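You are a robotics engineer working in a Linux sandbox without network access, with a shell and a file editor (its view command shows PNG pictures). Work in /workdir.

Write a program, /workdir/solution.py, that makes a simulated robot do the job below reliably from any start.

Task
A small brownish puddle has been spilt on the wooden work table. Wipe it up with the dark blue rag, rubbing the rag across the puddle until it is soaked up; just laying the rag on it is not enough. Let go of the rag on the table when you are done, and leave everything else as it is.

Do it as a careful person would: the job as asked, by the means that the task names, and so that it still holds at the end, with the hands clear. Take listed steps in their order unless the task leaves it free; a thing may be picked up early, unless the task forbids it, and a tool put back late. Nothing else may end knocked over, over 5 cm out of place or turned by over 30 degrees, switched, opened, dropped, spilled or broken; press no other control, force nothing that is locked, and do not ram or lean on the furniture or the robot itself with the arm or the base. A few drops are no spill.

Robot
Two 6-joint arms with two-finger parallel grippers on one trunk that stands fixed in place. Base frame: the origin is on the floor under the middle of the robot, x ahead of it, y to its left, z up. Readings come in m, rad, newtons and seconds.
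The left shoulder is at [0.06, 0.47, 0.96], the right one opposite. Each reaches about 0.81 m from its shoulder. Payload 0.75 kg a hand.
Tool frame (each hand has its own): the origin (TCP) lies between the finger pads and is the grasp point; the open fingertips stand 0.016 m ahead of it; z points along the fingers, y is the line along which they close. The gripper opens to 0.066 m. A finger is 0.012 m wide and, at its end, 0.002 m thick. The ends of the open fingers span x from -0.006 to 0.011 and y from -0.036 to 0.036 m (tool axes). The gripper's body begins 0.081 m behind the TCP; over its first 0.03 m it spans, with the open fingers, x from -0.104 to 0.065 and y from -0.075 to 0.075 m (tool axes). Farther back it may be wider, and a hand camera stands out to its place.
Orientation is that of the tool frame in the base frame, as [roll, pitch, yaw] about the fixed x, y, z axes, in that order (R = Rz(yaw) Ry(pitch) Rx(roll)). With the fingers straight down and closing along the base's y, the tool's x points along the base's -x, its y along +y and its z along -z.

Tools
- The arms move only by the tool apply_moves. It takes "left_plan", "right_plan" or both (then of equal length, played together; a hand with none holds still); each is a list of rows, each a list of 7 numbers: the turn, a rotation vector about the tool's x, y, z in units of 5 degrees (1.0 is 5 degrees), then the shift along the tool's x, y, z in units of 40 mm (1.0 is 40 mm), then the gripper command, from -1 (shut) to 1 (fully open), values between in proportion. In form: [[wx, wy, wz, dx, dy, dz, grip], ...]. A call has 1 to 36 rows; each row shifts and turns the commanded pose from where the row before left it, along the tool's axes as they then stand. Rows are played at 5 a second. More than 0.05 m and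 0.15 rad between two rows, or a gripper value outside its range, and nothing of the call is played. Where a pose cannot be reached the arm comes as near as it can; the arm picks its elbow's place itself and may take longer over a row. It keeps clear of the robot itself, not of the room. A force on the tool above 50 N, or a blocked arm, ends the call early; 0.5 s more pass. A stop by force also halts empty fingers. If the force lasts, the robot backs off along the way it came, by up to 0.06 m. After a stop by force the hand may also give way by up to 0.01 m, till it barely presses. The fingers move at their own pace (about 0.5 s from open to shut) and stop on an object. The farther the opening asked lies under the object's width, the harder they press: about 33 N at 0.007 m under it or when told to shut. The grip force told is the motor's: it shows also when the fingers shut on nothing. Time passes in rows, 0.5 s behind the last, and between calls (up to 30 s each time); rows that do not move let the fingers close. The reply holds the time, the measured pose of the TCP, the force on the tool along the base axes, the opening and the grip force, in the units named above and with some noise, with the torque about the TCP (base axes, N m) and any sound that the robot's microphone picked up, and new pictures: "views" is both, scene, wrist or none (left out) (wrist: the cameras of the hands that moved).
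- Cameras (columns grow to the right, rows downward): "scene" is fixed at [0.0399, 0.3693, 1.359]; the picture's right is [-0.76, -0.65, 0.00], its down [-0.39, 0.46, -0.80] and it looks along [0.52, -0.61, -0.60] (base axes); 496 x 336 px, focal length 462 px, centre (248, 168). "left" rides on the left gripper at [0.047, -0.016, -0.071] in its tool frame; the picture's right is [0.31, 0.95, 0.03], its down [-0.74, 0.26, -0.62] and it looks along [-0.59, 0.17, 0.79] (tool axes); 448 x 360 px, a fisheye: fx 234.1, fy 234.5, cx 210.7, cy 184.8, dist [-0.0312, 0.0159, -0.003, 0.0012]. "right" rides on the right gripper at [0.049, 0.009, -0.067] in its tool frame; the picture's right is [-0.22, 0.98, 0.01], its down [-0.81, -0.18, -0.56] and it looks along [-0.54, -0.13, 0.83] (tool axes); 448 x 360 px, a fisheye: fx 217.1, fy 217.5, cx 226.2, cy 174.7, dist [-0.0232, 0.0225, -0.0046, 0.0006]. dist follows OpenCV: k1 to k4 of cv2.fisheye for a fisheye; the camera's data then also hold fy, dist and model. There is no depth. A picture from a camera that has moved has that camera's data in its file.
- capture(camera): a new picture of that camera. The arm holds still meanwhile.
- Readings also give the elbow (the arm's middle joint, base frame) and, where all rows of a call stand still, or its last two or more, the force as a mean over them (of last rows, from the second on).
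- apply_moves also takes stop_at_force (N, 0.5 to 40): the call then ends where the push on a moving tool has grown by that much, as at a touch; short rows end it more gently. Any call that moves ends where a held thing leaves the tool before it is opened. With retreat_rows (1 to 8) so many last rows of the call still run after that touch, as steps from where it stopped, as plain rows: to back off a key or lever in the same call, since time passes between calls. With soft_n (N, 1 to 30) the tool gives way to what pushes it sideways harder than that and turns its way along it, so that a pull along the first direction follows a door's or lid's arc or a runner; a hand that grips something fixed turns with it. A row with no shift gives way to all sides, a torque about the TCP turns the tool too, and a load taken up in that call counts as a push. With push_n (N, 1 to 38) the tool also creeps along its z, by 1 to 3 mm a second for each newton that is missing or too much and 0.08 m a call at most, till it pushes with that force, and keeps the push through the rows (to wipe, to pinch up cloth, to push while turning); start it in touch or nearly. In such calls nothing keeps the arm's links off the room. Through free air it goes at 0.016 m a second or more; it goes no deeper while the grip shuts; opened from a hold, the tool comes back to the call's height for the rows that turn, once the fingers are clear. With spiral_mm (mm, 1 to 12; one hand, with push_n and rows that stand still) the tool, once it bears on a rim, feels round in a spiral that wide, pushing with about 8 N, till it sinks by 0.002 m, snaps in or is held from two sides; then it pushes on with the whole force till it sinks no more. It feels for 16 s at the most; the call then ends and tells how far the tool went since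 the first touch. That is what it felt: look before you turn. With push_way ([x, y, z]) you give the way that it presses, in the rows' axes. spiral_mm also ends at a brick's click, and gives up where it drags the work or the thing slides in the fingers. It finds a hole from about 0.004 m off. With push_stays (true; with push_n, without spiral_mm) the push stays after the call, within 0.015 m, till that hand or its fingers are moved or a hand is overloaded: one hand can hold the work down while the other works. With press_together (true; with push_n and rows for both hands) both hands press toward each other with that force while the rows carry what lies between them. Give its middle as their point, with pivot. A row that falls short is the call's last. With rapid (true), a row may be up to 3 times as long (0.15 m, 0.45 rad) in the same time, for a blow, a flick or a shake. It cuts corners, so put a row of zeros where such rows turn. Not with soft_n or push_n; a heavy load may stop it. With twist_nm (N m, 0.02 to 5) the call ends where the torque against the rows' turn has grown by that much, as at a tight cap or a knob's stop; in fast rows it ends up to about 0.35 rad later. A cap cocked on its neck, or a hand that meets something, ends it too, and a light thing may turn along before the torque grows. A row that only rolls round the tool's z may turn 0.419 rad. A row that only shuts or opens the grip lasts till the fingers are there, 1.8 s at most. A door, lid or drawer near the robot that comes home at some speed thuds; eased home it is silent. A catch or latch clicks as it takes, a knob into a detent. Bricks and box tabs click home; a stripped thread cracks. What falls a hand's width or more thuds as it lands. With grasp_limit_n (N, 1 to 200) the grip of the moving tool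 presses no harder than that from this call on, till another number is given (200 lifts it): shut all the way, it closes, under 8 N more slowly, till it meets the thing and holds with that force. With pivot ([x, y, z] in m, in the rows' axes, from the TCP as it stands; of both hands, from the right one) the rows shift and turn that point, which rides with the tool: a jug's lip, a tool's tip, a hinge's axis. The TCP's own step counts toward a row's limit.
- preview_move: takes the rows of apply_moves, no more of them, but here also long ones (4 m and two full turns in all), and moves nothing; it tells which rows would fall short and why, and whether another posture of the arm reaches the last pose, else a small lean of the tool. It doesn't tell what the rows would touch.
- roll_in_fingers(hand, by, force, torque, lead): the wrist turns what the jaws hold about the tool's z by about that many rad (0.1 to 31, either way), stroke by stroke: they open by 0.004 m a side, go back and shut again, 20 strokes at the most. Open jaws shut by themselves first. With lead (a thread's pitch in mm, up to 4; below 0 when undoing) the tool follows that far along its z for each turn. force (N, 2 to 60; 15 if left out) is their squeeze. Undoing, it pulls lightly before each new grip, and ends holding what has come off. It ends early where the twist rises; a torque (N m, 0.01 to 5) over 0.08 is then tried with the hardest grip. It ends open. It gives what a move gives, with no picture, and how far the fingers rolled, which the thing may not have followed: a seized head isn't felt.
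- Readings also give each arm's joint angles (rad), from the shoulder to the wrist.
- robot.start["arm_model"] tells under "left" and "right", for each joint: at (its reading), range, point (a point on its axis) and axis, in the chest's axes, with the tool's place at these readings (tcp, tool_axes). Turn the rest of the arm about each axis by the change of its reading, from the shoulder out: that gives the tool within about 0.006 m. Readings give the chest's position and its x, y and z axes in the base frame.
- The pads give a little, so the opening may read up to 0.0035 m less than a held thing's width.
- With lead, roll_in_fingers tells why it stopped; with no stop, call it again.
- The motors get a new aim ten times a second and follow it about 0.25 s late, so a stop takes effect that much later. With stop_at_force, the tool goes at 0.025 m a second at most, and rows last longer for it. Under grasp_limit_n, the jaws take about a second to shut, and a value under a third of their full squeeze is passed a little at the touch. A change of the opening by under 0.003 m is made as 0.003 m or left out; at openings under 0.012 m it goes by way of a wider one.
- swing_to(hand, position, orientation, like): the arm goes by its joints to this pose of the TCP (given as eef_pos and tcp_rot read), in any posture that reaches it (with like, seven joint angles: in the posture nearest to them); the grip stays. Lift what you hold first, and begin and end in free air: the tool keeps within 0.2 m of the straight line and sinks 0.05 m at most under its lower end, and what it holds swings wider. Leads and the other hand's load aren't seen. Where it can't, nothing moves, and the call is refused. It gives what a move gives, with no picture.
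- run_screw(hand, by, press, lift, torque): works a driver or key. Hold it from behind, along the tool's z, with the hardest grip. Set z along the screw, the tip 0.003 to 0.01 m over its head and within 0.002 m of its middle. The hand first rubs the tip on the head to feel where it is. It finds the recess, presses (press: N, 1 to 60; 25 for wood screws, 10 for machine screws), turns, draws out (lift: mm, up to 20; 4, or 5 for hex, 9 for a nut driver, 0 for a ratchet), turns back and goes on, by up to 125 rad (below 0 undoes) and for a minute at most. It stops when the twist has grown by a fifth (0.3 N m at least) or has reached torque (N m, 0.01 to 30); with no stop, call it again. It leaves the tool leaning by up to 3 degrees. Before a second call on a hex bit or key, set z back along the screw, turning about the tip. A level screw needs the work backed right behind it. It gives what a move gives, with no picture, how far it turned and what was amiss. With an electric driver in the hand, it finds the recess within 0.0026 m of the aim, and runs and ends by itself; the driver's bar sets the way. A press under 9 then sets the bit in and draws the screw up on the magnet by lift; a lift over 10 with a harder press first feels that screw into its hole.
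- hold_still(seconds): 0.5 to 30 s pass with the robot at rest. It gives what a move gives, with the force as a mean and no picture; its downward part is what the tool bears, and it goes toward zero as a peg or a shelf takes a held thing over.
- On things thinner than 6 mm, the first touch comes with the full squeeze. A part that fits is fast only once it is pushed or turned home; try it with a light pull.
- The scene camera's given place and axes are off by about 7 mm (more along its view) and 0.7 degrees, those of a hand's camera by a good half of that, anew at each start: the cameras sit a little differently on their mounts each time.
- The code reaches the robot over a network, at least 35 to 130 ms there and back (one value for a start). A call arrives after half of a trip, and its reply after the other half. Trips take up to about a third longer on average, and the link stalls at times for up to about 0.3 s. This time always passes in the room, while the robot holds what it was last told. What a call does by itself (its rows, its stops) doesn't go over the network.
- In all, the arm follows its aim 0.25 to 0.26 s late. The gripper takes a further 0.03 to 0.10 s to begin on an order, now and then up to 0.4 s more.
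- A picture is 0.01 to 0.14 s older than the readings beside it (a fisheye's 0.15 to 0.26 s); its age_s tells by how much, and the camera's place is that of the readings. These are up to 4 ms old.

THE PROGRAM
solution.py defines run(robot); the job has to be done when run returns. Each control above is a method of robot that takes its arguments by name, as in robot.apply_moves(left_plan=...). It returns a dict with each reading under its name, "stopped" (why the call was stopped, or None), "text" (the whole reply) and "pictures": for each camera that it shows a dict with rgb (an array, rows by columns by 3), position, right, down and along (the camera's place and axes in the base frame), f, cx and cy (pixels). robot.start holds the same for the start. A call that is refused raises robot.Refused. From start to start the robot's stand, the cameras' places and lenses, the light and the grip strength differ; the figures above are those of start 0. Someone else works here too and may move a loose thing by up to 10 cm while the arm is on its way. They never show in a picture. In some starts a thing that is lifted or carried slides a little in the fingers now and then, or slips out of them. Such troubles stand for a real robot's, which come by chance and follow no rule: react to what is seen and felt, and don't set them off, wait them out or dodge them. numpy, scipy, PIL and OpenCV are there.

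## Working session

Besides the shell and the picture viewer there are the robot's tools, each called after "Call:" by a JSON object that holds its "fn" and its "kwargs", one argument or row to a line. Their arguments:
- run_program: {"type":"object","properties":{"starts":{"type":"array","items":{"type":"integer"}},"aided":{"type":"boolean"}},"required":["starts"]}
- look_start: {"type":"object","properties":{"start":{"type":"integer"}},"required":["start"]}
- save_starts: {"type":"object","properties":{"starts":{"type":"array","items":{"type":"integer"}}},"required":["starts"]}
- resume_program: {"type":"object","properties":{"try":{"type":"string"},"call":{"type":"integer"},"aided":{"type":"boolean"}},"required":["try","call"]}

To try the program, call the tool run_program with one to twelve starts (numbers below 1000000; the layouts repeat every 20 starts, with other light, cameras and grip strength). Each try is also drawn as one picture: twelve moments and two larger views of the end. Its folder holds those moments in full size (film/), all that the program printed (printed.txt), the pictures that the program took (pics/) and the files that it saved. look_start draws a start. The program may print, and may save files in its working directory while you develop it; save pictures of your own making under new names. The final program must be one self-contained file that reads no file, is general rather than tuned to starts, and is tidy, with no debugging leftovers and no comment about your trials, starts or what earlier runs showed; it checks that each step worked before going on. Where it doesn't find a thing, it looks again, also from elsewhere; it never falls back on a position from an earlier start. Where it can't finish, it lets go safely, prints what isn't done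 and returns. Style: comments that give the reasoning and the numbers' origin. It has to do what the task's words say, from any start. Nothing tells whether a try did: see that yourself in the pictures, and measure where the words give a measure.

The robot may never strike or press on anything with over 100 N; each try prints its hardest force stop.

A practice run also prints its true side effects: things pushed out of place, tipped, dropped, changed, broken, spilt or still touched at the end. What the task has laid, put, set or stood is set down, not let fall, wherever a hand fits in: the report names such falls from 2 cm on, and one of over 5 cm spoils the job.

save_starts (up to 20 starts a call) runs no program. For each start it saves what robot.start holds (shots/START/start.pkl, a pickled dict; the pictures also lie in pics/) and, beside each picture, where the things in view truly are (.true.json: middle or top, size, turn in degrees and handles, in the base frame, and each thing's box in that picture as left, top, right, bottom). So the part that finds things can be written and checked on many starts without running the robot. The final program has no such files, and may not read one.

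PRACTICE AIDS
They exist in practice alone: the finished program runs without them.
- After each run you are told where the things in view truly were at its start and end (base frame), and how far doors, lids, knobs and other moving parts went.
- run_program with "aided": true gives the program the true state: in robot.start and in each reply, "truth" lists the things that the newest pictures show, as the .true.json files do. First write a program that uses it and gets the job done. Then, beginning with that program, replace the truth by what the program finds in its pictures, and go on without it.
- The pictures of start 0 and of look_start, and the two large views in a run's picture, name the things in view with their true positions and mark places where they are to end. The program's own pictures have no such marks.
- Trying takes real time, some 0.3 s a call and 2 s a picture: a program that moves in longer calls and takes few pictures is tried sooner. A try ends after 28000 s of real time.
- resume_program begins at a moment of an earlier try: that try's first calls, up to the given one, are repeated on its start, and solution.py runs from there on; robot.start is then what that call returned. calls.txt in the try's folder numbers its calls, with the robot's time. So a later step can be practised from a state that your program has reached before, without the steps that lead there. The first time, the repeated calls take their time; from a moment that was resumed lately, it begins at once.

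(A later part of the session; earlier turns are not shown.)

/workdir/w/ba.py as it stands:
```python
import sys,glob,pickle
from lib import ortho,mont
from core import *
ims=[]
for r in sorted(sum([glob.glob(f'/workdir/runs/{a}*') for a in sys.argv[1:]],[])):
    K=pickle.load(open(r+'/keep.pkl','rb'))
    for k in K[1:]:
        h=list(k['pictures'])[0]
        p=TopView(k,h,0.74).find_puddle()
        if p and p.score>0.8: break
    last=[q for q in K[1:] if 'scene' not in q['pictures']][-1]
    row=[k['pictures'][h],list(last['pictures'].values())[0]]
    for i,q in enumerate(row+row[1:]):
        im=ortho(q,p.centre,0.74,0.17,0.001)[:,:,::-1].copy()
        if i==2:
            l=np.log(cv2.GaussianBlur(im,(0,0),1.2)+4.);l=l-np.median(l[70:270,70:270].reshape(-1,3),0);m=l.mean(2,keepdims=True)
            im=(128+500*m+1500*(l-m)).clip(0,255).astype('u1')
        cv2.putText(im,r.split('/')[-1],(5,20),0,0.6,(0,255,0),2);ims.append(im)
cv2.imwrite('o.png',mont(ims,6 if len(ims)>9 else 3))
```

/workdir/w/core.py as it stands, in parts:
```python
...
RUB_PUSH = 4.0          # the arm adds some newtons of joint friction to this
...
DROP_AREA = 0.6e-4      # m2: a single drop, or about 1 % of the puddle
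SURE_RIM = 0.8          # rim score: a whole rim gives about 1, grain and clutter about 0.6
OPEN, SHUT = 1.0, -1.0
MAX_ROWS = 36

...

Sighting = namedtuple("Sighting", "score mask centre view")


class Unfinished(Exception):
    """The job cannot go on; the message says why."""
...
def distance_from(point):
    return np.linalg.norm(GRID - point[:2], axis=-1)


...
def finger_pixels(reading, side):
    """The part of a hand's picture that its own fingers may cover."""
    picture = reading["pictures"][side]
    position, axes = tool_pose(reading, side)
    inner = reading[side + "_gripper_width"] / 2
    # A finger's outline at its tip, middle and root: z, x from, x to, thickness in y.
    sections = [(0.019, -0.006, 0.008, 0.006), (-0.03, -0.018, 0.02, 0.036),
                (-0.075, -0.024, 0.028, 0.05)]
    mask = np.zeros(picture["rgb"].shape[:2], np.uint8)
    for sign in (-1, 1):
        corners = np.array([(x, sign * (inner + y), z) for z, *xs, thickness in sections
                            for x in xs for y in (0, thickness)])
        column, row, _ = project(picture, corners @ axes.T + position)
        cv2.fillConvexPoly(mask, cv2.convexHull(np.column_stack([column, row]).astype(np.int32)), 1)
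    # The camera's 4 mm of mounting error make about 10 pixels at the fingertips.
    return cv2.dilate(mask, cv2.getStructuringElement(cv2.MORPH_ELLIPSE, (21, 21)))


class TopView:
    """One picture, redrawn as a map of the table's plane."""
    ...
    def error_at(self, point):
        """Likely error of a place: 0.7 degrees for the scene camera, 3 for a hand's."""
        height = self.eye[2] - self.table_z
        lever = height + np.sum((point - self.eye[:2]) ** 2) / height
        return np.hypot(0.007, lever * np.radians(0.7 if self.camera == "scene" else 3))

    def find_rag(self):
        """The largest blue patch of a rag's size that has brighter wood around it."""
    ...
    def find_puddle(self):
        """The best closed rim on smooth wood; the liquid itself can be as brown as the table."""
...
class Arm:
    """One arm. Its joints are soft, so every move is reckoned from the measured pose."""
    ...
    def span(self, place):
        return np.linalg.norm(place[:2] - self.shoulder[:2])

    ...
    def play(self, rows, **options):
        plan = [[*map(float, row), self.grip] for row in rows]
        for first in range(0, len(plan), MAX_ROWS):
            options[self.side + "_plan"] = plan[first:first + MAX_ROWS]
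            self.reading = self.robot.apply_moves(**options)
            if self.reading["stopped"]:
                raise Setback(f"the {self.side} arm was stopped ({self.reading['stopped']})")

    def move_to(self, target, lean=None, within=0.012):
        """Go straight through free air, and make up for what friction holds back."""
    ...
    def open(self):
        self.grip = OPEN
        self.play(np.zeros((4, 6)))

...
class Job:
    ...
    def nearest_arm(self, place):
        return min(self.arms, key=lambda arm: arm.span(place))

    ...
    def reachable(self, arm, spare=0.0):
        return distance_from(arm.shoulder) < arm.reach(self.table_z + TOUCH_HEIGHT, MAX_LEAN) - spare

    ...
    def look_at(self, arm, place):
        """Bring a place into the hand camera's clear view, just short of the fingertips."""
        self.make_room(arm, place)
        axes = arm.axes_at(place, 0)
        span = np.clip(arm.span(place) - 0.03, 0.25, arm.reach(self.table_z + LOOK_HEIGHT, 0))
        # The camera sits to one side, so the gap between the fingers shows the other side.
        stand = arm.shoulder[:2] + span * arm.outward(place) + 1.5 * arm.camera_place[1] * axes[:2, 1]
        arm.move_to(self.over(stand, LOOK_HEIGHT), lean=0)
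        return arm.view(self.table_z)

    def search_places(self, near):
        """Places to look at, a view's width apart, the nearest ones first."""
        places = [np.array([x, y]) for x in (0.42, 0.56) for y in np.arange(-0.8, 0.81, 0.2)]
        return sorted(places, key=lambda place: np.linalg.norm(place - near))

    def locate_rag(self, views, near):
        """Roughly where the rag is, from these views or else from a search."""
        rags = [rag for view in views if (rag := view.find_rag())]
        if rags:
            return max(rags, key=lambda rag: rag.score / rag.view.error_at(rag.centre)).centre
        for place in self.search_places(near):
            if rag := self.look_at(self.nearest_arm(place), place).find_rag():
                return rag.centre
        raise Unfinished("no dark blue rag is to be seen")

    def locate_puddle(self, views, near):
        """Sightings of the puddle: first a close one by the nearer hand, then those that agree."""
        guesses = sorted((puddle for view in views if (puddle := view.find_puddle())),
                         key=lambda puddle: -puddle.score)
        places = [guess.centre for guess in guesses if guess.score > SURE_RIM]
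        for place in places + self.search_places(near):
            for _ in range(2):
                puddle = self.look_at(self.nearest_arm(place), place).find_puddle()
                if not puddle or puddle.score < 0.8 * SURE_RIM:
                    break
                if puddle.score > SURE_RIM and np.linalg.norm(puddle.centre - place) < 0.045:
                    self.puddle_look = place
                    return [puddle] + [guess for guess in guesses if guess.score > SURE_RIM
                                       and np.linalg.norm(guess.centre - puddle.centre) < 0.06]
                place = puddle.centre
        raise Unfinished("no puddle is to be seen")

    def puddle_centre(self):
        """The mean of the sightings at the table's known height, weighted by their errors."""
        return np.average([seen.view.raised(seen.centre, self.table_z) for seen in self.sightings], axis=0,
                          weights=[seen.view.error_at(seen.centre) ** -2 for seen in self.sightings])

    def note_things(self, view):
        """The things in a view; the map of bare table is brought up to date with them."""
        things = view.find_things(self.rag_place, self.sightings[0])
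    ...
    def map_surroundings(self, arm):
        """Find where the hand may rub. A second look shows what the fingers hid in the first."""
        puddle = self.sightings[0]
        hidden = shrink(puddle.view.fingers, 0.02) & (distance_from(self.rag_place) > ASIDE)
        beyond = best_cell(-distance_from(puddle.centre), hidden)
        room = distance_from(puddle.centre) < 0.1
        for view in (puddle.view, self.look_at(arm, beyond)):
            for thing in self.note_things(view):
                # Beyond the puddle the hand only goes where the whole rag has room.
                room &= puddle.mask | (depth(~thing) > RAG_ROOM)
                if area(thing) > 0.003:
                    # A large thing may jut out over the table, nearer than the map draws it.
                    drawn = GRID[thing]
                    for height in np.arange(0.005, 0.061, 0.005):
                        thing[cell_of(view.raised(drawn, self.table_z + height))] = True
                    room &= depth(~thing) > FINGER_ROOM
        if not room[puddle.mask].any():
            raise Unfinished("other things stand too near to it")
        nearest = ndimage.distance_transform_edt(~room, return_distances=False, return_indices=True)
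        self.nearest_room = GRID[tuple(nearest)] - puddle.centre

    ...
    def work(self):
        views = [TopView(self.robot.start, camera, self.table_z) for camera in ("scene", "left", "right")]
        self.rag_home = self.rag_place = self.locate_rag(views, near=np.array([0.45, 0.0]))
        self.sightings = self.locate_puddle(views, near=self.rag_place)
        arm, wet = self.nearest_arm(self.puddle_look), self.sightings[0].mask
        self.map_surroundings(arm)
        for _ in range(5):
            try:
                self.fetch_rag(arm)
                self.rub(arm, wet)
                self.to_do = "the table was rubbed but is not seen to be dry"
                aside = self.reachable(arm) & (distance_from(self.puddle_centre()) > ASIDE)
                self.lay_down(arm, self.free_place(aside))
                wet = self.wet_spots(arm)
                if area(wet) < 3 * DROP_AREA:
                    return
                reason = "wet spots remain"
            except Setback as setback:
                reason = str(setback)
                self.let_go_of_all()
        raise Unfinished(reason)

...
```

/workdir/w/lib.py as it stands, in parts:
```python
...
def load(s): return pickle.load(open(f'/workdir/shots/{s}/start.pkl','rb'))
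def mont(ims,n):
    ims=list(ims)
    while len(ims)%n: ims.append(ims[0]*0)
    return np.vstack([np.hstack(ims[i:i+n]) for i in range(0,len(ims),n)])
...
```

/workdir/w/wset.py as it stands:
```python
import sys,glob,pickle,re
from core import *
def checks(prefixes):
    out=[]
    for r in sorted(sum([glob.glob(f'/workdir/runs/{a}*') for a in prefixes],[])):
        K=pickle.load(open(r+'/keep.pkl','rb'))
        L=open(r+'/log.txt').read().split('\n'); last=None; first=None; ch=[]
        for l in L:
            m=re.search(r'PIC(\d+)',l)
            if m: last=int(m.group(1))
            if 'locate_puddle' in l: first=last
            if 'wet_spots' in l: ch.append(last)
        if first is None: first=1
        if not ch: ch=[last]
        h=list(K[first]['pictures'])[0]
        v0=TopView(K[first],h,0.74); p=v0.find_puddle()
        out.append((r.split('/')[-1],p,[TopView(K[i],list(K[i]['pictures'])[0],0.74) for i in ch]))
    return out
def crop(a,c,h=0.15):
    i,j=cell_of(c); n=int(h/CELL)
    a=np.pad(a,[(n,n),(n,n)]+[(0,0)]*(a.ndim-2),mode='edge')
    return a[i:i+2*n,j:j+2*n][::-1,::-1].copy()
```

```bash
cd /workdir/w && head -16 ../runs/010_start107/log.txt | cut -c1-120; python3 - <<'E'
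s=open('core.py').read()
s=s.replace("arm.span(place) - 0.03, 0.25,","arm.span(place) - 0.015, 0.25,")
s=s.replace("+ 1.5 * arm.camera_place[1]","+ 2 * arm.camera_place[1]")
s=s.replace('''            for _ in range(2):
                puddle = self.look_at''','''            for _ in range(3):      # look again till it lies in the middle of the view
                puddle = self.look_at''')
s=s.replace("np.linalg.norm(puddle.centre - place) < 0.045","np.linalg.norm(puddle.centre - place) < 0.025")
open('core.py','w').write(s)
E
cat > rm.py <<'E'
# room map over the second look
from wset import *
from lib import mont
ims=[]
for r in sorted(sum([glob.glob(f'/workdir/runs/{a}*') for a in sys.argv[1:]],[])):
    K=pickle.load(open(r+'/keep.pkl','rb'));M=np.load(r+'/maps.npz')
    for l in open(r+'/log.txt'):
        m=re.search(r'PIC(\d+)',l)
        if m: last=int(m.group(1))
        if 'locate_puddle' in l: first=last
    h=list(K[first]['pictures'])[0];c=M['centre']
    v=TopView(K[first+1],h,0.74);v0=TopView(K[first],h,0.74)
    col=np.where(v.seen[...,None],v.colour,v0.colour)
    im=cv2.resize(crop((np.exp(col)-4).clip(0,255).astype('u1')[:,:,::-1],c,0.25),None,fx=1.3,fy=1.3)
    for m,k in ((M['room'],(0,255,0)),(M['bare'],(0,0,255))):
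        mm=cv2.resize(crop(m.astype('u1'),c,0.25),None,fx=1.3,fy=1.3,interpolation=0)
        cv2.drawContours(im,cv2.findContours(mm,cv2.RETR_LIST,cv2.CHAIN_APPROX_NONE)[0],-1,k,1)
    cv2.putText(im,r.split('/')[-1],(5,315),0,0.6,(0,255,0),2);ims.append(im)
cv2.imwrite('o.png',mont(ims,4))
E
python3 rm.py 010
```

```text
  find_rag -> S(scene 0.94 [ 0.511 -0.8  ] 172)
  find_rag -> None
  find_rag -> S(right 0.41 [ 0.429 -0.785] 100)
  locate_rag -> [ 0.511 -0.8  ]
  find_puddle -> S(scene 0.80 [ 0.501 -0.615] 66)
  find_puddle -> S(left 0.43 [0.249 0.299] 55)
  find_puddle -> S(right 0.41 [ 0.732 -0.445] 70)
r t5.0 n16 pushNone [0.5374, -0.7474, 0.9379] [3.135, -0.003, 2.613] F[-28.9, 15.6, -6.6] w0.0661   
r t6.0 n2 pushNone [0.5375, -0.7474, 0.938] [3.135, -0.003, 2.613] F[-28.7, 17.6, -7.0] w0.0661   PIC1
  find_puddle -> S(right 0.44 [ 0.797 -0.929] 61)
r t8.2 n7 pushNone [0.4179, -0.76, 0.9286] [3.138, -0.033, 2.463] F[17.9, -14.0, 1.0] w0.0661   
r t9.2 n2 pushNone [0.4176, -0.7598, 0.9284] [3.138, -0.033, 2.463] F[18.3, -13.5, 0.7] w0.0661   PIC2
  find_puddle -> S(right 0.76 [ 0.533 -0.628] 55)
r t12.0 n10 pushNone [0.5107, -0.5942, 0.951] [-3.124, 0.028, 2.873] F[-19.5, 4.4, -4.5] w0.0661   
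r t13.0 n2 pushNone [0.5107, -0.5943, 0.951] [-3.124, 0.028, 2.873] F[-19.5, 4.0, -5.4] w0.0661   PIC3
  find_puddle -> S(right 0.91 [ 0.501 -0.605] 65)
```

View /workdir/w/o.png

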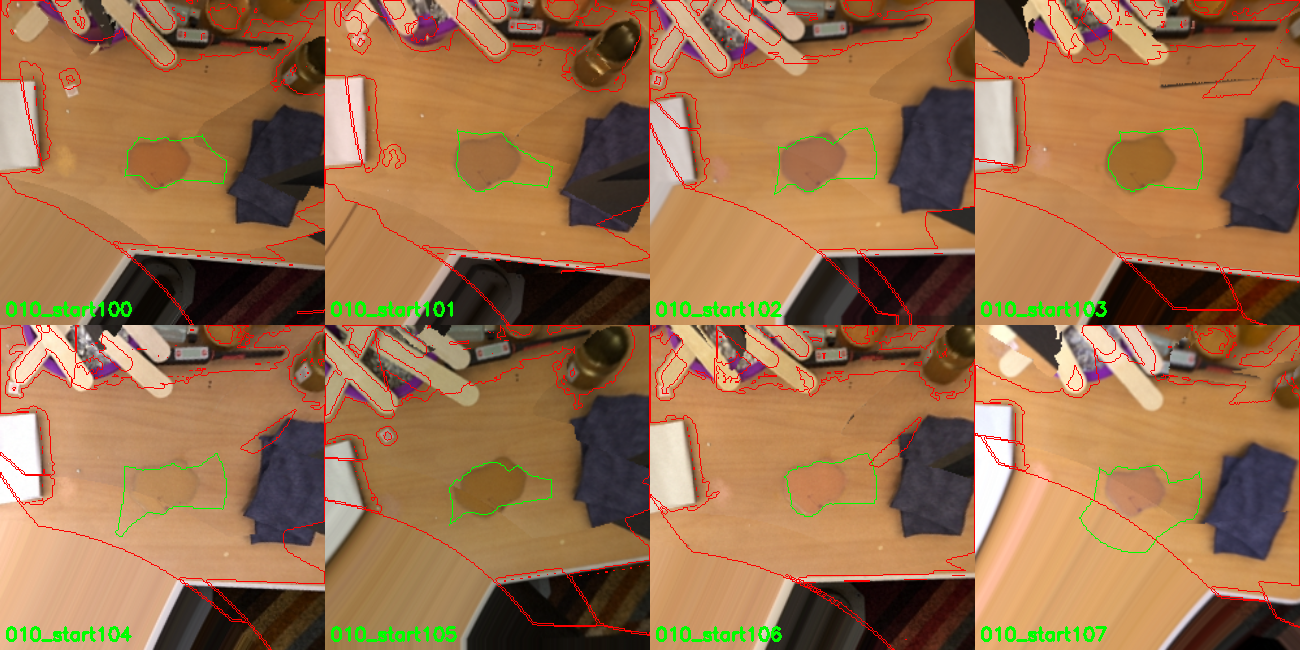

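```bash
cd /workdir/w && cat > hard.py <<'E'

# ---- development: exercise the recovery paths
MAX_LEAN=np.radians(20)
_loc=Job.locate_rag
def _off(self,views,near):
    p=_loc(self,views,near)
    return p+[0.03,-0.095] if len(views)==3 else p
Job.locate_rag=_off
_sl=Arm.slide
_cnt=[0]
def _slip(self,places,force,lean=None):
    if force==RUB_PUSH:
        _cnt[0]+=1
        if _cnt[0]==2:
            self.open(); self.move_to(self.position+[0,0,0.05]); self.grip=SHUT; self.play(np.zeros((4,6)))
    return _sl(self,places,force,lean)
Arm.slide=_slip
E
cat core.py tail.py hard.py > ../solution.py
```

```text
(no output)
```

Call:
{"fn": "run_program", "kwargs": {
  "starts": [120,128,117]
}}

```text
start 120: the program ran to its end; ended at 178 s after 73 calls; force stops 0; side effects: none; picture: runs/011_start120/film.png
truly, at the start (base frame, m): dark blue rag middle [0.475, -0.115, 0.744], its own corners [[0.385, -0.056, 0.74], [0.432, -0.039, 0.741], [0.571, -0.118, 0.74], [0.546, -0.072, 0.74]], 55% lying open; waxy gold tin middle [0.622, -0.147, 0.758], turned -70.0 degrees; probe sheath middle [0.666, -0.065, 0.744], turned 89.0 degrees; white paper serviette middle [0.525, 0.296, 0.739], its own corners [[0.456, 0.326, 0.738], [0.463, 0.333, 0.738], [0.588, 0.336, 0.739], [0.579, 0.342, 0.738]], 53% lying open; gold tin lid middle [0.743, -0.112, 0.777], turned -81.0 degrees; shut gold tin middle [0.743, -0.112, 0.759], turned -81.0 degrees; wick sticker middle [0.582, 0.209, 0.738], turned -156.0 degrees; copper tin lid middle [0.709, -0.022, 0.745], turned -94.0 degrees; wooden craft stick middle [0.661, 0.148, 0.795], turned -136.0 degrees; probe thermometer middle [0.668, -0.005, 0.744], turned 85.0 degrees; wooden craft stick middle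 [0.683, 0.226, 0.799], turned -146.0 degrees; wooden craft stick middle [0.69, 0.196, 0.797], turned 140.0 degrees
truly, at the end (base frame, m): dark blue rag middle [0.4, -0.09, 0.746], its own corners [[0.334, -0.02, 0.74], [0.379, -0.025, 0.744], [0.478, -0.067, 0.749], [0.436, -0.041, 0.74]], 46% lying open; wooden craft stick middle [0.661, 0.148, 0.795], turned -136.0 degrees; wick sticker middle [0.582, 0.209, 0.738], turned -156.0 degrees; probe thermometer middle [0.668, -0.005, 0.744], turned 85.0 degrees; wooden craft stick middle [0.69, 0.196, 0.797], turned 140.0 degrees; white paper serviette middle [0.525, 0.296, 0.739], its own corners [[0.456, 0.326, 0.738], [0.463, 0.333, 0.738], [0.588, 0.336, 0.739], [0.579, 0.342, 0.738]], 53% lying open; wooden craft stick middle [0.683, 0.226, 0.799], turned -146.0 degrees; purple wax bowl middle [0.691, 0.176, 0.767], turned -24.0 degrees; probe sheath middle [0.666, -0.065, 0.744], turned 89.0 degrees; teal gas lighter middle [0.706, 0.057, 0.743], turned -100.0 degrees; waxy gold tin middle [0.622, -0.147, 0.758], turned -70.0 degrees; copper tin lid middle [0.709, -0.022, 0.745], turned -94.0 degrees; scale unit key middle [0.475, 0.381, 0.76], slid to -0.0 (shut 0.0, open 0.001); gold tin lid middle [0.743, -0.112, 0.777], turned -81.0 degrees; black tin middle [0.778, -0.024, 0.755], turned -94.0 degrees; shut gold tin middle [0.743, -0.112, 0.759], turned -81.0 degrees
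truly, parts that move: scale unit key slides from 0 (shut) to 1 (open) mm: -0 at the start, -0 to -0 on the way, -0 at the end; scale tare key slides from 0 (shut) to 1 (open) mm: -0 at the start, -0 to -0 on the way, -0 at the end; scale power key slides from 0 (shut) to 1 (open) mm: -0 at the start, -0 to -0 on the way, -0 at the end

start 128: the program ran to its end; ended at 174 s after 71 calls; force stops 0; side effects: none; picture: runs/011_start128/film.png
truly, at the start (base frame, m): dark blue rag middle [0.475, -0.101, 0.74], its own corners [[0.383, -0.045, 0.736], [0.429, -0.026, 0.737], [0.57, -0.101, 0.736], [0.544, -0.056, 0.736]], 55% lying open; white paper serviette middle [0.51, 0.311, 0.735], its own corners [[0.44, 0.339, 0.733], [0.448, 0.346, 0.734], [0.572, 0.353, 0.734], [0.563, 0.359, 0.734]], 53% lying open; wick sticker middle [0.559, 0.233, 0.734], turned -94.0 degrees; scale unit key middle [0.458, 0.395, 0.755], slid to -0.0 (shut 0.0, open 0.001); scale tare key middle [0.456, 0.415, 0.755], slid to -0.0 (shut 0.0, open 0.001); wooden craft stick middle [0.652, 0.169, 0.791], turned -134.0 degrees; scale power key middle [0.455, 0.435, 0.755], slid to -0.0 (shut 0.0, open 0.001); waxy gold tin middle [0.668, -0.145, 0.753], turned -88.0 degrees; wooden craft stick middle [0.671, 0.247, 0.795], turned -145.0 degrees; wooden craft stick middle [0.679, 0.217, 0.793], turned 142.0 degrees; purple wax bowl middle [0.68, 0.198, 0.762], turned -22.0 degrees; probe sheath middle [0.664, -0.044, 0.74], turned 91.0 degrees; wooden craft stick middle [0.701, 0.165, 0.794], turned -138.0 degrees; white kitchen scale middle [0.532, 0.456, 0.75], turned -86.0 degrees; probe thermometer middle [0.664, 0.016, 0.74], turned 87.0 degrees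; gold tin lid middle [0.742, -0.061, 0.773], turned -92.0 degrees
truly, at the end (base frame, m): dark blue rag middle [0.429, -0.06, 0.74], its own corners [[0.357, 0.0, 0.736], [0.398, 0.001, 0.74], [0.506, -0.032, 0.736], [0.484, -0.005, 0.736]], 48% lying open; wooden craft stick middle [0.652, 0.169, 0.791], turned -134.0 degrees; wick sticker middle [0.559, 0.233, 0.734], turned -94.0 degrees; probe thermometer middle [0.664, 0.016, 0.74], turned 87.0 degrees; wooden craft stick middle [0.701, 0.165, 0.794], turned -138.0 degrees; wooden craft stick middle [0.679, 0.217, 0.793], turned 142.0 degrees; probe sheath middle [0.664, -0.044, 0.74], turned 91.0 degrees; white paper serviette middle [0.51, 0.311, 0.735], its own corners [[0.44, 0.339, 0.733], [0.448, 0.346, 0.734], [0.572, 0.353, 0.734], [0.563, 0.359, 0.734]], 53% lying open; purple wax bowl middle [0.68, 0.198, 0.762], turned -22.0 degrees; wooden craft stick middle [0.671, 0.247, 0.795], turned -145.0 degrees; teal gas lighter middle [0.7, 0.079, 0.738], turned -98.0 degrees; copper tin lid middle [0.705, 0.0, 0.741], turned -92.0 degrees; waxy gold tin middle [0.668, -0.145, 0.753], turned -88.0 degrees; gold tin lid middle [0.742, -0.061, 0.773], turned -92.0 degrees; scale unit key middle [0.458, 0.395, 0.755], slid to -0.0 (shut 0.0, open 0.001); shut gold tin middle [0.742, -0.061, 0.755], turned -92.0 degrees
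truly, parts that move: scale unit key slides from 0 (shut) to 1 (open) mm: -0 at the start, -0 to -0 on the way, -0 at the end; scale tare key slides from 0 (shut) to 1 (open) mm: -0 at the start, -0 to -0 on the way, -0 at the end; scale power key slides from 0 (shut) to 1 (open) mm: -0 at the start, -0 to -0 on the way, -0 at the end

start 117: the program ran to its end; ended at 132 s after 51 calls; force stops 0; side effects: none; picture: runs/011_start117/film.png
truly, at the start (base frame, m): dark blue rag middle [0.597, -0.764, 0.753], its own corners [[0.502, -0.713, 0.749], [0.547, -0.692, 0.75], [0.693, -0.758, 0.749], [0.664, -0.715, 0.749]], 55% lying open; crumpled tissue middle [0.565, 0.076, 0.759]; scale unit key middle [0.552, -0.27, 0.769], slid to -0.0 (shut 0.0, open 0.001); white paper serviette middle [0.609, -0.35, 0.748], its own corners [[0.538, -0.326, 0.747], [0.545, -0.319, 0.747], [0.669, -0.305, 0.748], [0.66, -0.3, 0.747]], 53% lying open; white kitchen scale middle [0.623, -0.205, 0.764], turned -83.0 degrees
truly, at the end (base frame, m): dark blue rag middle [0.604, -0.748, 0.753], its own corners [[0.517, -0.681, 0.749], [0.565, -0.671, 0.753], [0.698, -0.756, 0.749], [0.675, -0.709, 0.749]], 56% lying open; wooden craft stick middle [0.759, -0.485, 0.804], turned -131.0 degrees; white paper serviette middle [0.609, -0.35, 0.748], its own corners [[0.538, -0.326, 0.747], [0.545, -0.319, 0.747], [0.669, -0.305, 0.748], [0.66, -0.3, 0.747]], 53% lying open; wooden craft stick middle [0.783, -0.435, 0.806], turned 145.0 degrees; wooden craft stick middle [0.774, -0.405, 0.808], turned -141.0 degrees; wooden craft stick middle [0.808, -0.485, 0.808], turned -134.0 degrees; probe thermometer middle [0.779, -0.636, 0.753], turned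 90.0 degrees; purple wax bowl middle [0.786, -0.454, 0.776], turned -18.0 degrees; teal gas lighter middle [0.812, -0.571, 0.752], turned -94.0 degrees; scale unit key middle [0.552, -0.27, 0.769], slid to -0.0 (shut 0.0, open 0.001); probe sheath middle [0.783, -0.696, 0.753], turned 94.0 degrees; scale tare key middle [0.55, -0.25, 0.769], slid to -0.0 (shut 0.0, open 0.001); copper tin lid middle [0.821, -0.65, 0.754], turned -88.0 degrees; wick sticker middle [0.729, -0.315, 0.747], turned -75.0 degrees; crumpled tissue middle [0.565, 0.076, 0.759]; scale power key middle [0.547, -0.23, 0.769], slid to -0.0 (shut 0.0, open 0.001)
truly, parts that move: scale unit key slides from 0 (shut) to 1 (open) mm: -0 at the start, -0 to -0 on the way, -0 at the end; scale tare key slides from 0 (shut) to 1 (open) mm: -0 at the start, -0 to -0 on the way, -0 at the end; scale power key slides from 0 (shut) to 1 (open) mm: -0 at the start, -0 to -0 on the way, -0 at the end; lighter button slides from 0 (shut) to 4 (open) mm: -0 at the start, -0 to -0 on the way, -0 at the end; thermometer power key slides from 0 (shut) to 1 (open) mm: -0 at the start, -0 to -0 on the way, -0 at the end
```

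View /workdir/runs/011_start120/film.png

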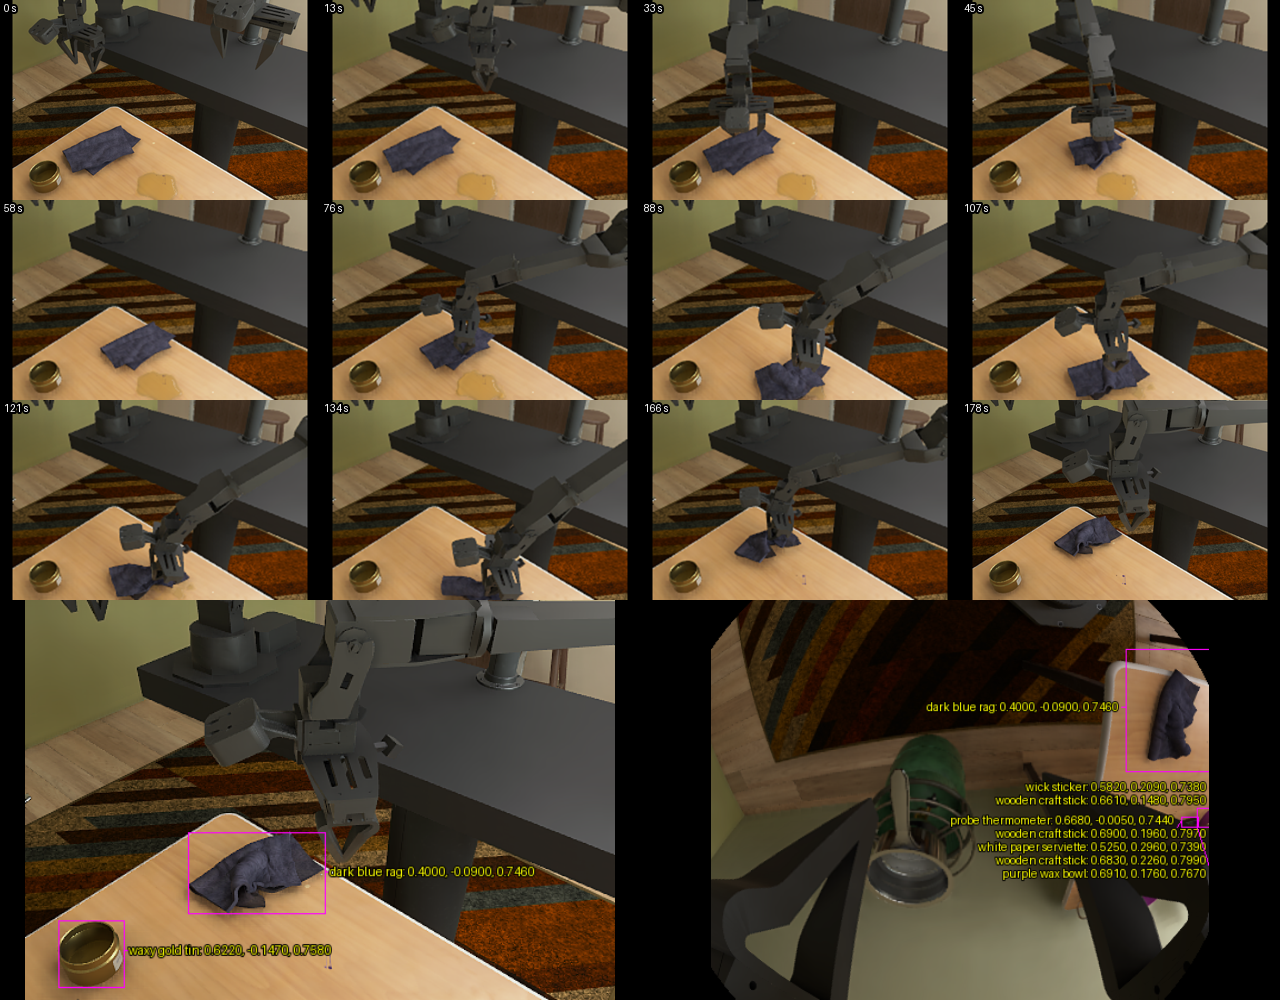

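```bash
cd /workdir/w && python3 ba.py 011; grep -v "push4.0\|push7.0" ../runs/011_start120/log.txt | cut -c1-100 | sed 's/F\[.*\] w/w/' ; grep -h "\['" ../runs/01[01]*/log.txt | cut -c1-330 | head
```

```text
  find_rag -> S(scene 0.99 [ 0.468 -0.121] 186)
  find_rag -> S(left 0.27 [ 0.424 -0.1  ] 77)
  find_rag -> S(right 0.32 [ 0.427 -0.089] 83)
  locate_rag -> [ 0.468 -0.121]
  find_puddle -> S(scene 0.82 [0.473 0.063] 50)
  find_puddle -> S(left 1.10 [0.476 0.074] 51)
  find_puddle -> S(right 0.90 [0.473 0.074] 50)
r t4.1 n13 pushNone [0.3317, -0.4698, 1.0169] [3.135, -0.005, 3.14] w0.066   
l t6.7 n10 pushNone [0.4443, 0.0735, 0.9419] [-3.142, 0.004, 2.342] w0.066   
l t7.7 n2 pushNone [0.4443, 0.0734, 0.9419] [-3.142, 0.004, 2.342] w0.066   PIC
  find_puddle -> S(left 1.19 [0.474 0.079] 56)
  locate_puddle -> [S(left 1.19 [0.474 0.079] 56) S(left 1.10 [0.476 0.074] 51) S(right 0.90 [0.473 
l t9.5 n5 pushNone [0.5014, 0.1355, 0.9402] [-3.14, 0.005, 2.491] w0.066   
l t10.5 n2 pushNone [0.5014, 0.1355, 0.9402] [-3.14, 0.005, 2.491] w0.066   PIC
l t13.4 n11 pushNone [0.3429, -0.0051, 0.9407] [-3.14, -0.009, 2.104] w0.066   
l t14.4 n2 pushNone [0.3429, -0.0051, 0.9407] [-3.14, -0.009, 2.104] w0.066   PIC3
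  find_rag -> S(left 0.95 [ 0.476 -0.112] 183)
l t15.6 n3 pushNone [0.3609, 0.0055, 0.9365] [3.141, -0.006, 2.144] w0.066   
l t16.6 n2 pushNone [0.3609, 0.0055, 0.9364] [-3.141, -0.007, 2.143] w0.066   PIC
  find_rag -> S(left 1.00 [ 0.475 -0.111] 185)
  pinch_place -> None
  take_rag -> False
l t21.9 n23 pushNone [0.3285, 0.4713, 1.0136] [-3.117, -0.004, -3.14] w0.066   
r t26.3 n19 pushNone [0.4523, -0.1108, 0.9437] [-3.131, 0.005, -2.402] w0.066 
r t27.3 n2 pushNone [0.4523, -0.1107, 0.9437] [-3.131, 0.005, -2.402] w0.066  
  find_rag -> S(right 0.99 [ 0.467 -0.111] 178)
  pinch_place -> [ 0.46  -0.118]
r t29.3 n7 pushNone [0.4596, -0.1148, 0.82] [-3.136, 0.011, -2.407] w0.066   
r t30.3 n2 pushNone [0.4596, -0.1147, 0.8199] [-3.136, 0.011, -2.407] w0.066   PIC6
  rag_shift -> [[0.004 0.   ] 0.9755515]
  take_rag -> True
  free_place -> [ 0.396 -0.038]
r t44.7 n9 push1.0 [0.3979, -0.0459, 0.7598] [-3.133, 0.011, -2.413] w0.0083   
r t47.3 n4 pushNone [0.3984, -0.0462, 0.7597] [-3.133, 0.011, -2.413] w0.065   
r t49.0 n5 pushNone [0.3902, -0.0515, 0.8181] [-3.127, -0.044, -2.414] w0.0657  
r t50.1 n3 pushNone [0.3965, -0.0435, 0.8467] [-3.136, 0.007, -2.412] w0.0657   
r t51.9 n6 pushNone [0.3772, -0.0485, 0.9368] [-3.138, 0.005, -2.22] w0.0657   
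r t52.9 n2 pushNone [0.3772, -0.0486, 0.9368] [-3.138, 0.005, -2.22] w0.0657   P
  find_rag -> S(right 0.76 [ 0.397 -0.043] 185)
r t57.7 n21 pushNone [0.3341, -0.47, 1.0226] [3.096, 0.021, -3.134] w0.0657   
l t62.9 n23 pushNone [0.3494, -0.0018, 0.9353] [3.126, -0.003, 2.127] w0.066   
l t63.9 n2 pushNone [0.3494, -0.0019, 0.9356] [3.126, -0.003, 2.127] w0.066   P
  find_rag -> S(left 0.70 [ 0.405 -0.039] 191)
  pinch_place -> [ 0.4  -0.03]
l t66.2 n8 pushNone [0.3963, -0.0297, 0.8116] [3.138, 0.11, 2.157] w0.066   
l t67.2 n2 pushNone [0.3964, -0.0298, 0.8116] [3.138, 0.11, 2.157] w0.066   PIC9
  rag_shift -> [[ 0.002 -0.006] 0.97594154]
  take_rag -> True
l t83.5 n4 pushNone [0.4642, 0.054, 0.7569] [3.141, 0.316, 2.138] w0.064   
l t84.9 n4 pushNone [0.4642, 0.0711, 0.7732] [-3.133, 0.256, 2.155] w0.0655   
l t86.1 n3 pushNone [0.4652, 0.0595, 0.8048] [-3.141, 0.305, 2.147] w0.0655   
l t87.9 n4 pushNone [0.4651, 0.0583, 0.8061] [3.142, 0.309, 2.145] w0.0   
l t96.2 n4 pushNone [0.4676, 0.0106, 0.7568] [3.134, 0.369, 2.136] w0.0646   
l t98.0 n5 pushNone [0.4631, 0.022, 0.8119] [3.14, 0.307, 2.143] w0.0658   
l t99.2 n3 pushNone [0.4703, 0.0142, 0.8422] [3.129, 0.365, 2.138] w0.0658   
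r t100.6 n4 pushNone [0.334, -0.4701, 1.0226] [3.096, 0.021, -3.136] w0.0657   
l t102.3 n6 pushNone [0.4236, 0.0512, 0.9402] [-3.138, 0.016, 2.283] w0.0658   
l t103.3 n2 pushNone [0.4236, 0.0513, 0.9403] [-3.138, 0.016, 2.283] w0.0658   PI
  find_rag -> S(left 0.89 [0.468 0.041] 176)
  pinch_place -> [0.46  0.048]
l t105.6 n8 pushNone [0.4604, 0.0436, 0.8265] [3.141, 0.021, 2.326] w0.0658   
l t106.6 n2 pushNone [0.4616, 0.0445, 0.8125] [-3.142, 0.016, 2.33] w0.0658   
l t107.6 n2 pushNone [0.4616, 0.0445, 0.8125] [-3.142, 0.016, 2.33] w0.0658   PIC1
  rag_shift -> [[ 0.002 -0.006] 0.96145076]
  take_rag -> True
  rub -> None
  free_place -> [ 0.39  -0.088]
l t165.6 n14 push1.0 [0.4017, -0.0776, 0.7576] [3.14, 0.36, 2.335] w0.0085   
l t166.6 n2 push1.0 [0.3901, -0.0885, 0.7577] [3.14, 0.36, 2.335] w0.0085   
l t168.4 n4 pushNone [0.3838, -0.0935, 0.7584] [3.14, 0.361, 2.33] w0.0654   
l t170.0 n5 pushNone [0.3797, -0.085, 0.8086] [3.126, 0.309, 2.328] w0.0658   
l t171.1 n3 pushNone [0.3845, -0.0941, 0.848] [-3.14, 0.366, 2.335] w0.0658   
l t173.1 n7 pushNone [0.3259, -0.017, 0.9348] [3.135, 0.001, 2.07] w0.0658   
l t174.1 n2 pushNone [0.3259, -0.017, 0.9352] [3.135, 0.003, 2.07] w0.0658   PIC
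  find_rag -> S(left 0.59 [ 0.396 -0.088] 149)
l t176.3 n8 pushNone [0.4447, 0.0699, 0.9498] [-3.126, 0.026, 2.335] w0.0658   
l t177.3 n2 pushNone [0.4458, 0.0712, 0.9404] [-3.131, 0.013, 2.337] w0.0658   
l t178.3 n2 pushNone [0.4458, 0.0712, 0.9404] [-3.131, 0.013, 2.337] w0.0658   PIC
  wet_spots -> mask 0.0cm2 
```

View /workdir/w/o.png

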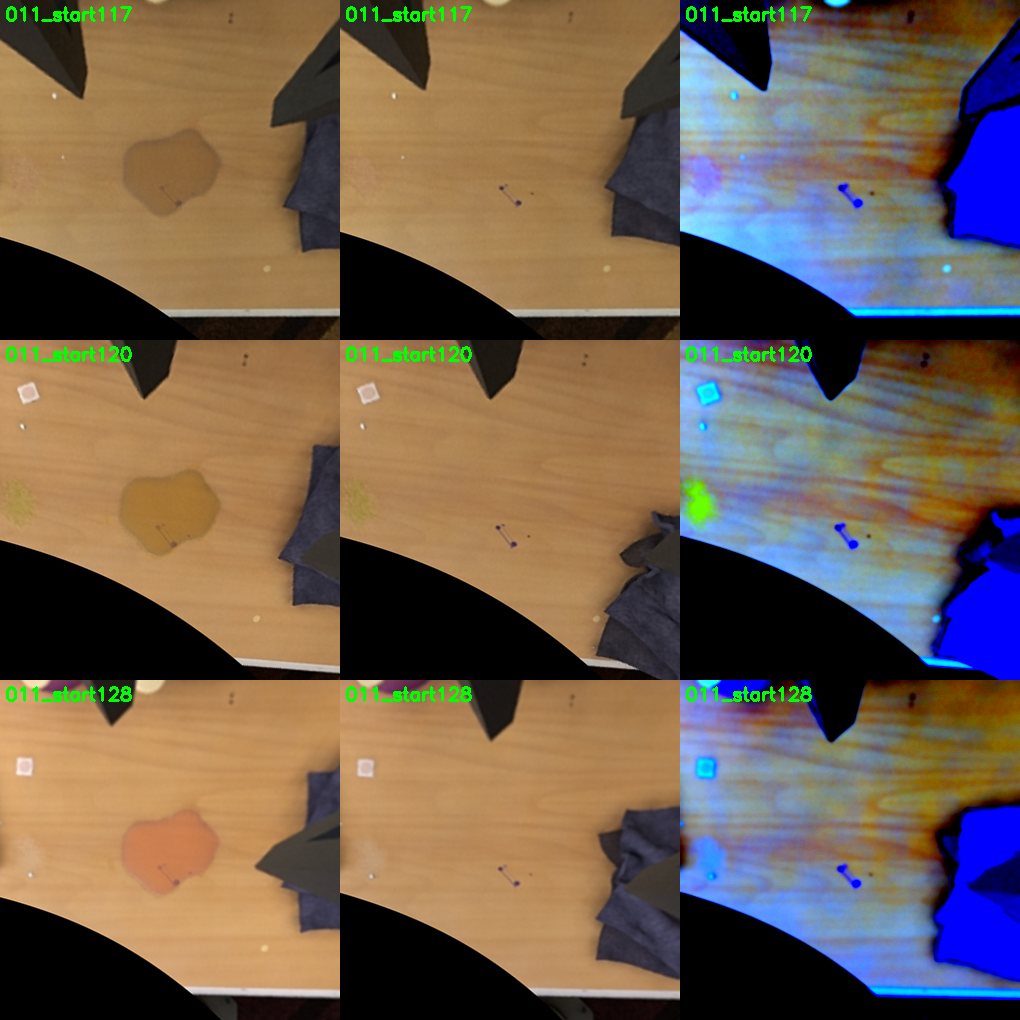

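```bash
cd /workdir/w && python3 - <<'E'
s=open('core.py').read()
def rep(a,b,new):
    global s
    i=s.index(a); j=s.index(b,i); s=s[:i]+new+s[j:]
rep('    def search_places(','    def puddle_centre(','''    def locate_rag(self, views, near):
        """Roughly where the rag is, from these views or else from a search."""
        rags = [rag for view in views if (rag := view.find_rag())]
        if rags:
            return max(rags, key=lambda rag: rag.score / rag.view.error_at(rag.centre)).centre
        for place in sorted(SEARCH_PLACES, key=lambda place: np.linalg.norm(place - near)):
            if rag := self.look_at(self.nearest_arm(place), place).find_rag():
                return rag.centre
        raise Unfinished("no dark blue rag is to be seen")

    def locate_puddle(self, views):
        """Sightings of the puddle: first a close one by the nearer hand, then those that agree."""
        guesses = [guess for view in views if (guess := view.find_puddle()) and guess.score > FAINT_RIM]
        # A rag is put down near the spill, so the search starts there; a clear rim counts as nearer.
        places = ([(guess.centre, guess.score - 0.5) for guess in guesses]
                  + [(place, 0) for place in SEARCH_PLACES])
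        places.sort(key=lambda entry: np.linalg.norm(entry[0] - self.rag_place) - entry[1])
        for place, _ in places:
            for _ in range(3):      # look again till it lies in the middle of the view
                view = self.look_at(self.nearest_arm(place), place)
                puddle = view.find_puddle()
                agreeing = [guess for guess in guesses
                            if guess.score > SURE_RIM and np.linalg.norm(guess.centre - place) < 0.06]
                if agreeing and view.cloth[agreeing[0].mask].mean() > 0.1:
                    puddle = agreeing[0]._replace(view=view)    # the rag has since been moved onto it
                if not puddle or puddle.score < FAINT_RIM:
                    break
                if puddle.score > SURE_RIM and np.linalg.norm(puddle.centre - place) < 0.025:
                    self.puddle_look = place
                    return [puddle, *agreeing]
                place = puddle.centre
        raise Unfinished("no puddle is to be seen")

''')
s=s.replace("self.locate_puddle(views, near=self.rag_place)","self.locate_puddle(views)")
s=s.replace('''SURE_RIM = 0.8          # rim score: a whole rim gives about 1, grain and clutter about 0.6
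''','''SURE_RIM = 0.8          # rim score: a whole rim gives about 1, grain and clutter about 0.6
FAINT_RIM = 0.65        # worth a closer look
''')
s=s.replace('''
Sighting = namedtuple''','''SEARCH_PLACES = [np.array([x, y]) for x in (0.42, 0.56)         # a hand camera's view apart
                 for y in np.arange(-0.8, 0.81, 0.2)]

Sighting = namedtuple''')
s=s.replace("room = distance_from(puddle.centre) < 0.1\n","room = self.reachable(arm) & (distance_from(puddle.centre) < 0.1)\n")
s=s.replace('"other things stand too near to it"','"it is out of reach, or other things stand too near"')
open('core.py','w').write(s)
E
cat > fp.py <<'E'
from wset import *
from multiprocessing import Pool
def one(r):
    K=pickle.load(open(r+'/keep.pkl','rb'));first=None
    for l in open(r+'/log.txt'):
        m=re.search(r'PIC(\d+)',l)
        if m: last=int(m.group(1))
        if 'locate_puddle' in l: first=last
    if first is None: return ''
    h=list(K[first]['pictures'])[0];p0=TopView(K[first],h,0.74).find_puddle();T=[];F=[]
    for i,k in enumerate(K[1:],1):
        h=list(k['pictures'])[0]
        if h!='scene' and k[h+'_eef_pos'][2]<0.9: continue
        p=TopView(k,h,0.74).find_puddle()
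        if p: (T if np.linalg.norm(p.centre-p0.centre)<0.05 else F).append((round(float(p.score),2),i,(p.centre-p0.centre).round(2).tolist()))
    return f"{r.split('/')[-1]} true {[t[0] for t in T]} false {sorted(F)[::-1][:2]}"
if __name__=='__main__':
    print('\n'.join(Pool(4).map(one,sorted(sum([glob.glob(f'/workdir/runs/{a}*') for a in sys.argv[1:]],[])))))
E
OMP_NUM_THREADS=1 python3 fp.py 009 010 011
```

```text
009_start11 true [1.15, 1.05, 0.79, 0.83, 0.77] false [(0.58, 18, [0.28, -0.26]), (0.57, 20, [0.28, -0.26])]
009_start13 true [1.02, 0.96, 0.99] false [(0.59, 6, [0.37, 0.13]), (0.56, 7, [0.33, -0.21])]
009_start14 true [1.19, 1.0, 0.58] false [(0.63, 12, [0.25, 0.16]), (0.6, 8, [0.21, 0.15])]
009_start22 true [0.98, 0.99, 0.68, 0.72, 0.71] false [(0.71, 9, [0.26, 0.16]), (0.67, 21, [0.26, 0.16])]
010_start100 true [1.18, 1.17, 1.08] false [(0.67, 6, [0.25, 0.2]), (0.66, 5, [0.32, 0.12])]
010_start101 true [1.18, 1.06, 1.08] false [(0.67, 5, [0.3, 0.11]), (0.62, 6, [0.21, 0.17])]
010_start102 true [0.82, 0.64] false [(0.75, 2, [0.31, -0.19]), (0.67, 5, [0.33, -0.28])]
010_start103 true [1.21, 1.2, 0.58] false [(0.55, 6, [0.21, 0.01]), (0.48, 5, [0.19, 0.07])]
010_start104 true [1.0, 0.99] false [(0.6, 2, [0.17, 0.02]), (0.55, 5, [0.27, -0.29])]
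010_start105 true [1.22, 0.86, 0.67] false [(0.52, 6, [0.17, 0.28]), (0.4, 5, [0.32, -0.23])]
010_start106 true [1.1, 1.04, 1.06] false [(0.57, 6, [0.32, -0.15]), (0.53, 5, [0.19, 0.09])]
010_start107 true [0.76, 0.91] false [(0.74, 8, [0.29, -0.22]), (0.61, 7, [0.33, -0.21])]
011_start117 true [1.14, 1.16, 0.54, 0.71] false [(0.51, 9, [0.2, 0.03]), (0.46, 6, [0.14, 0.26])]
011_start120 true [1.19, 1.09, 1.15, 1.14, 1.09, 1.09] false [(0.72, 5, [0.23, 0.15]), (0.68, 13, [0.33, -0.22])]
011_start128 true [1.21, 1.21, 1.16, 1.1, 1.12, 0.9, 0.95] false [(0.67, 6, [0.27, 0.2]), (0.52, 11, [0.34, -0.16])]
```

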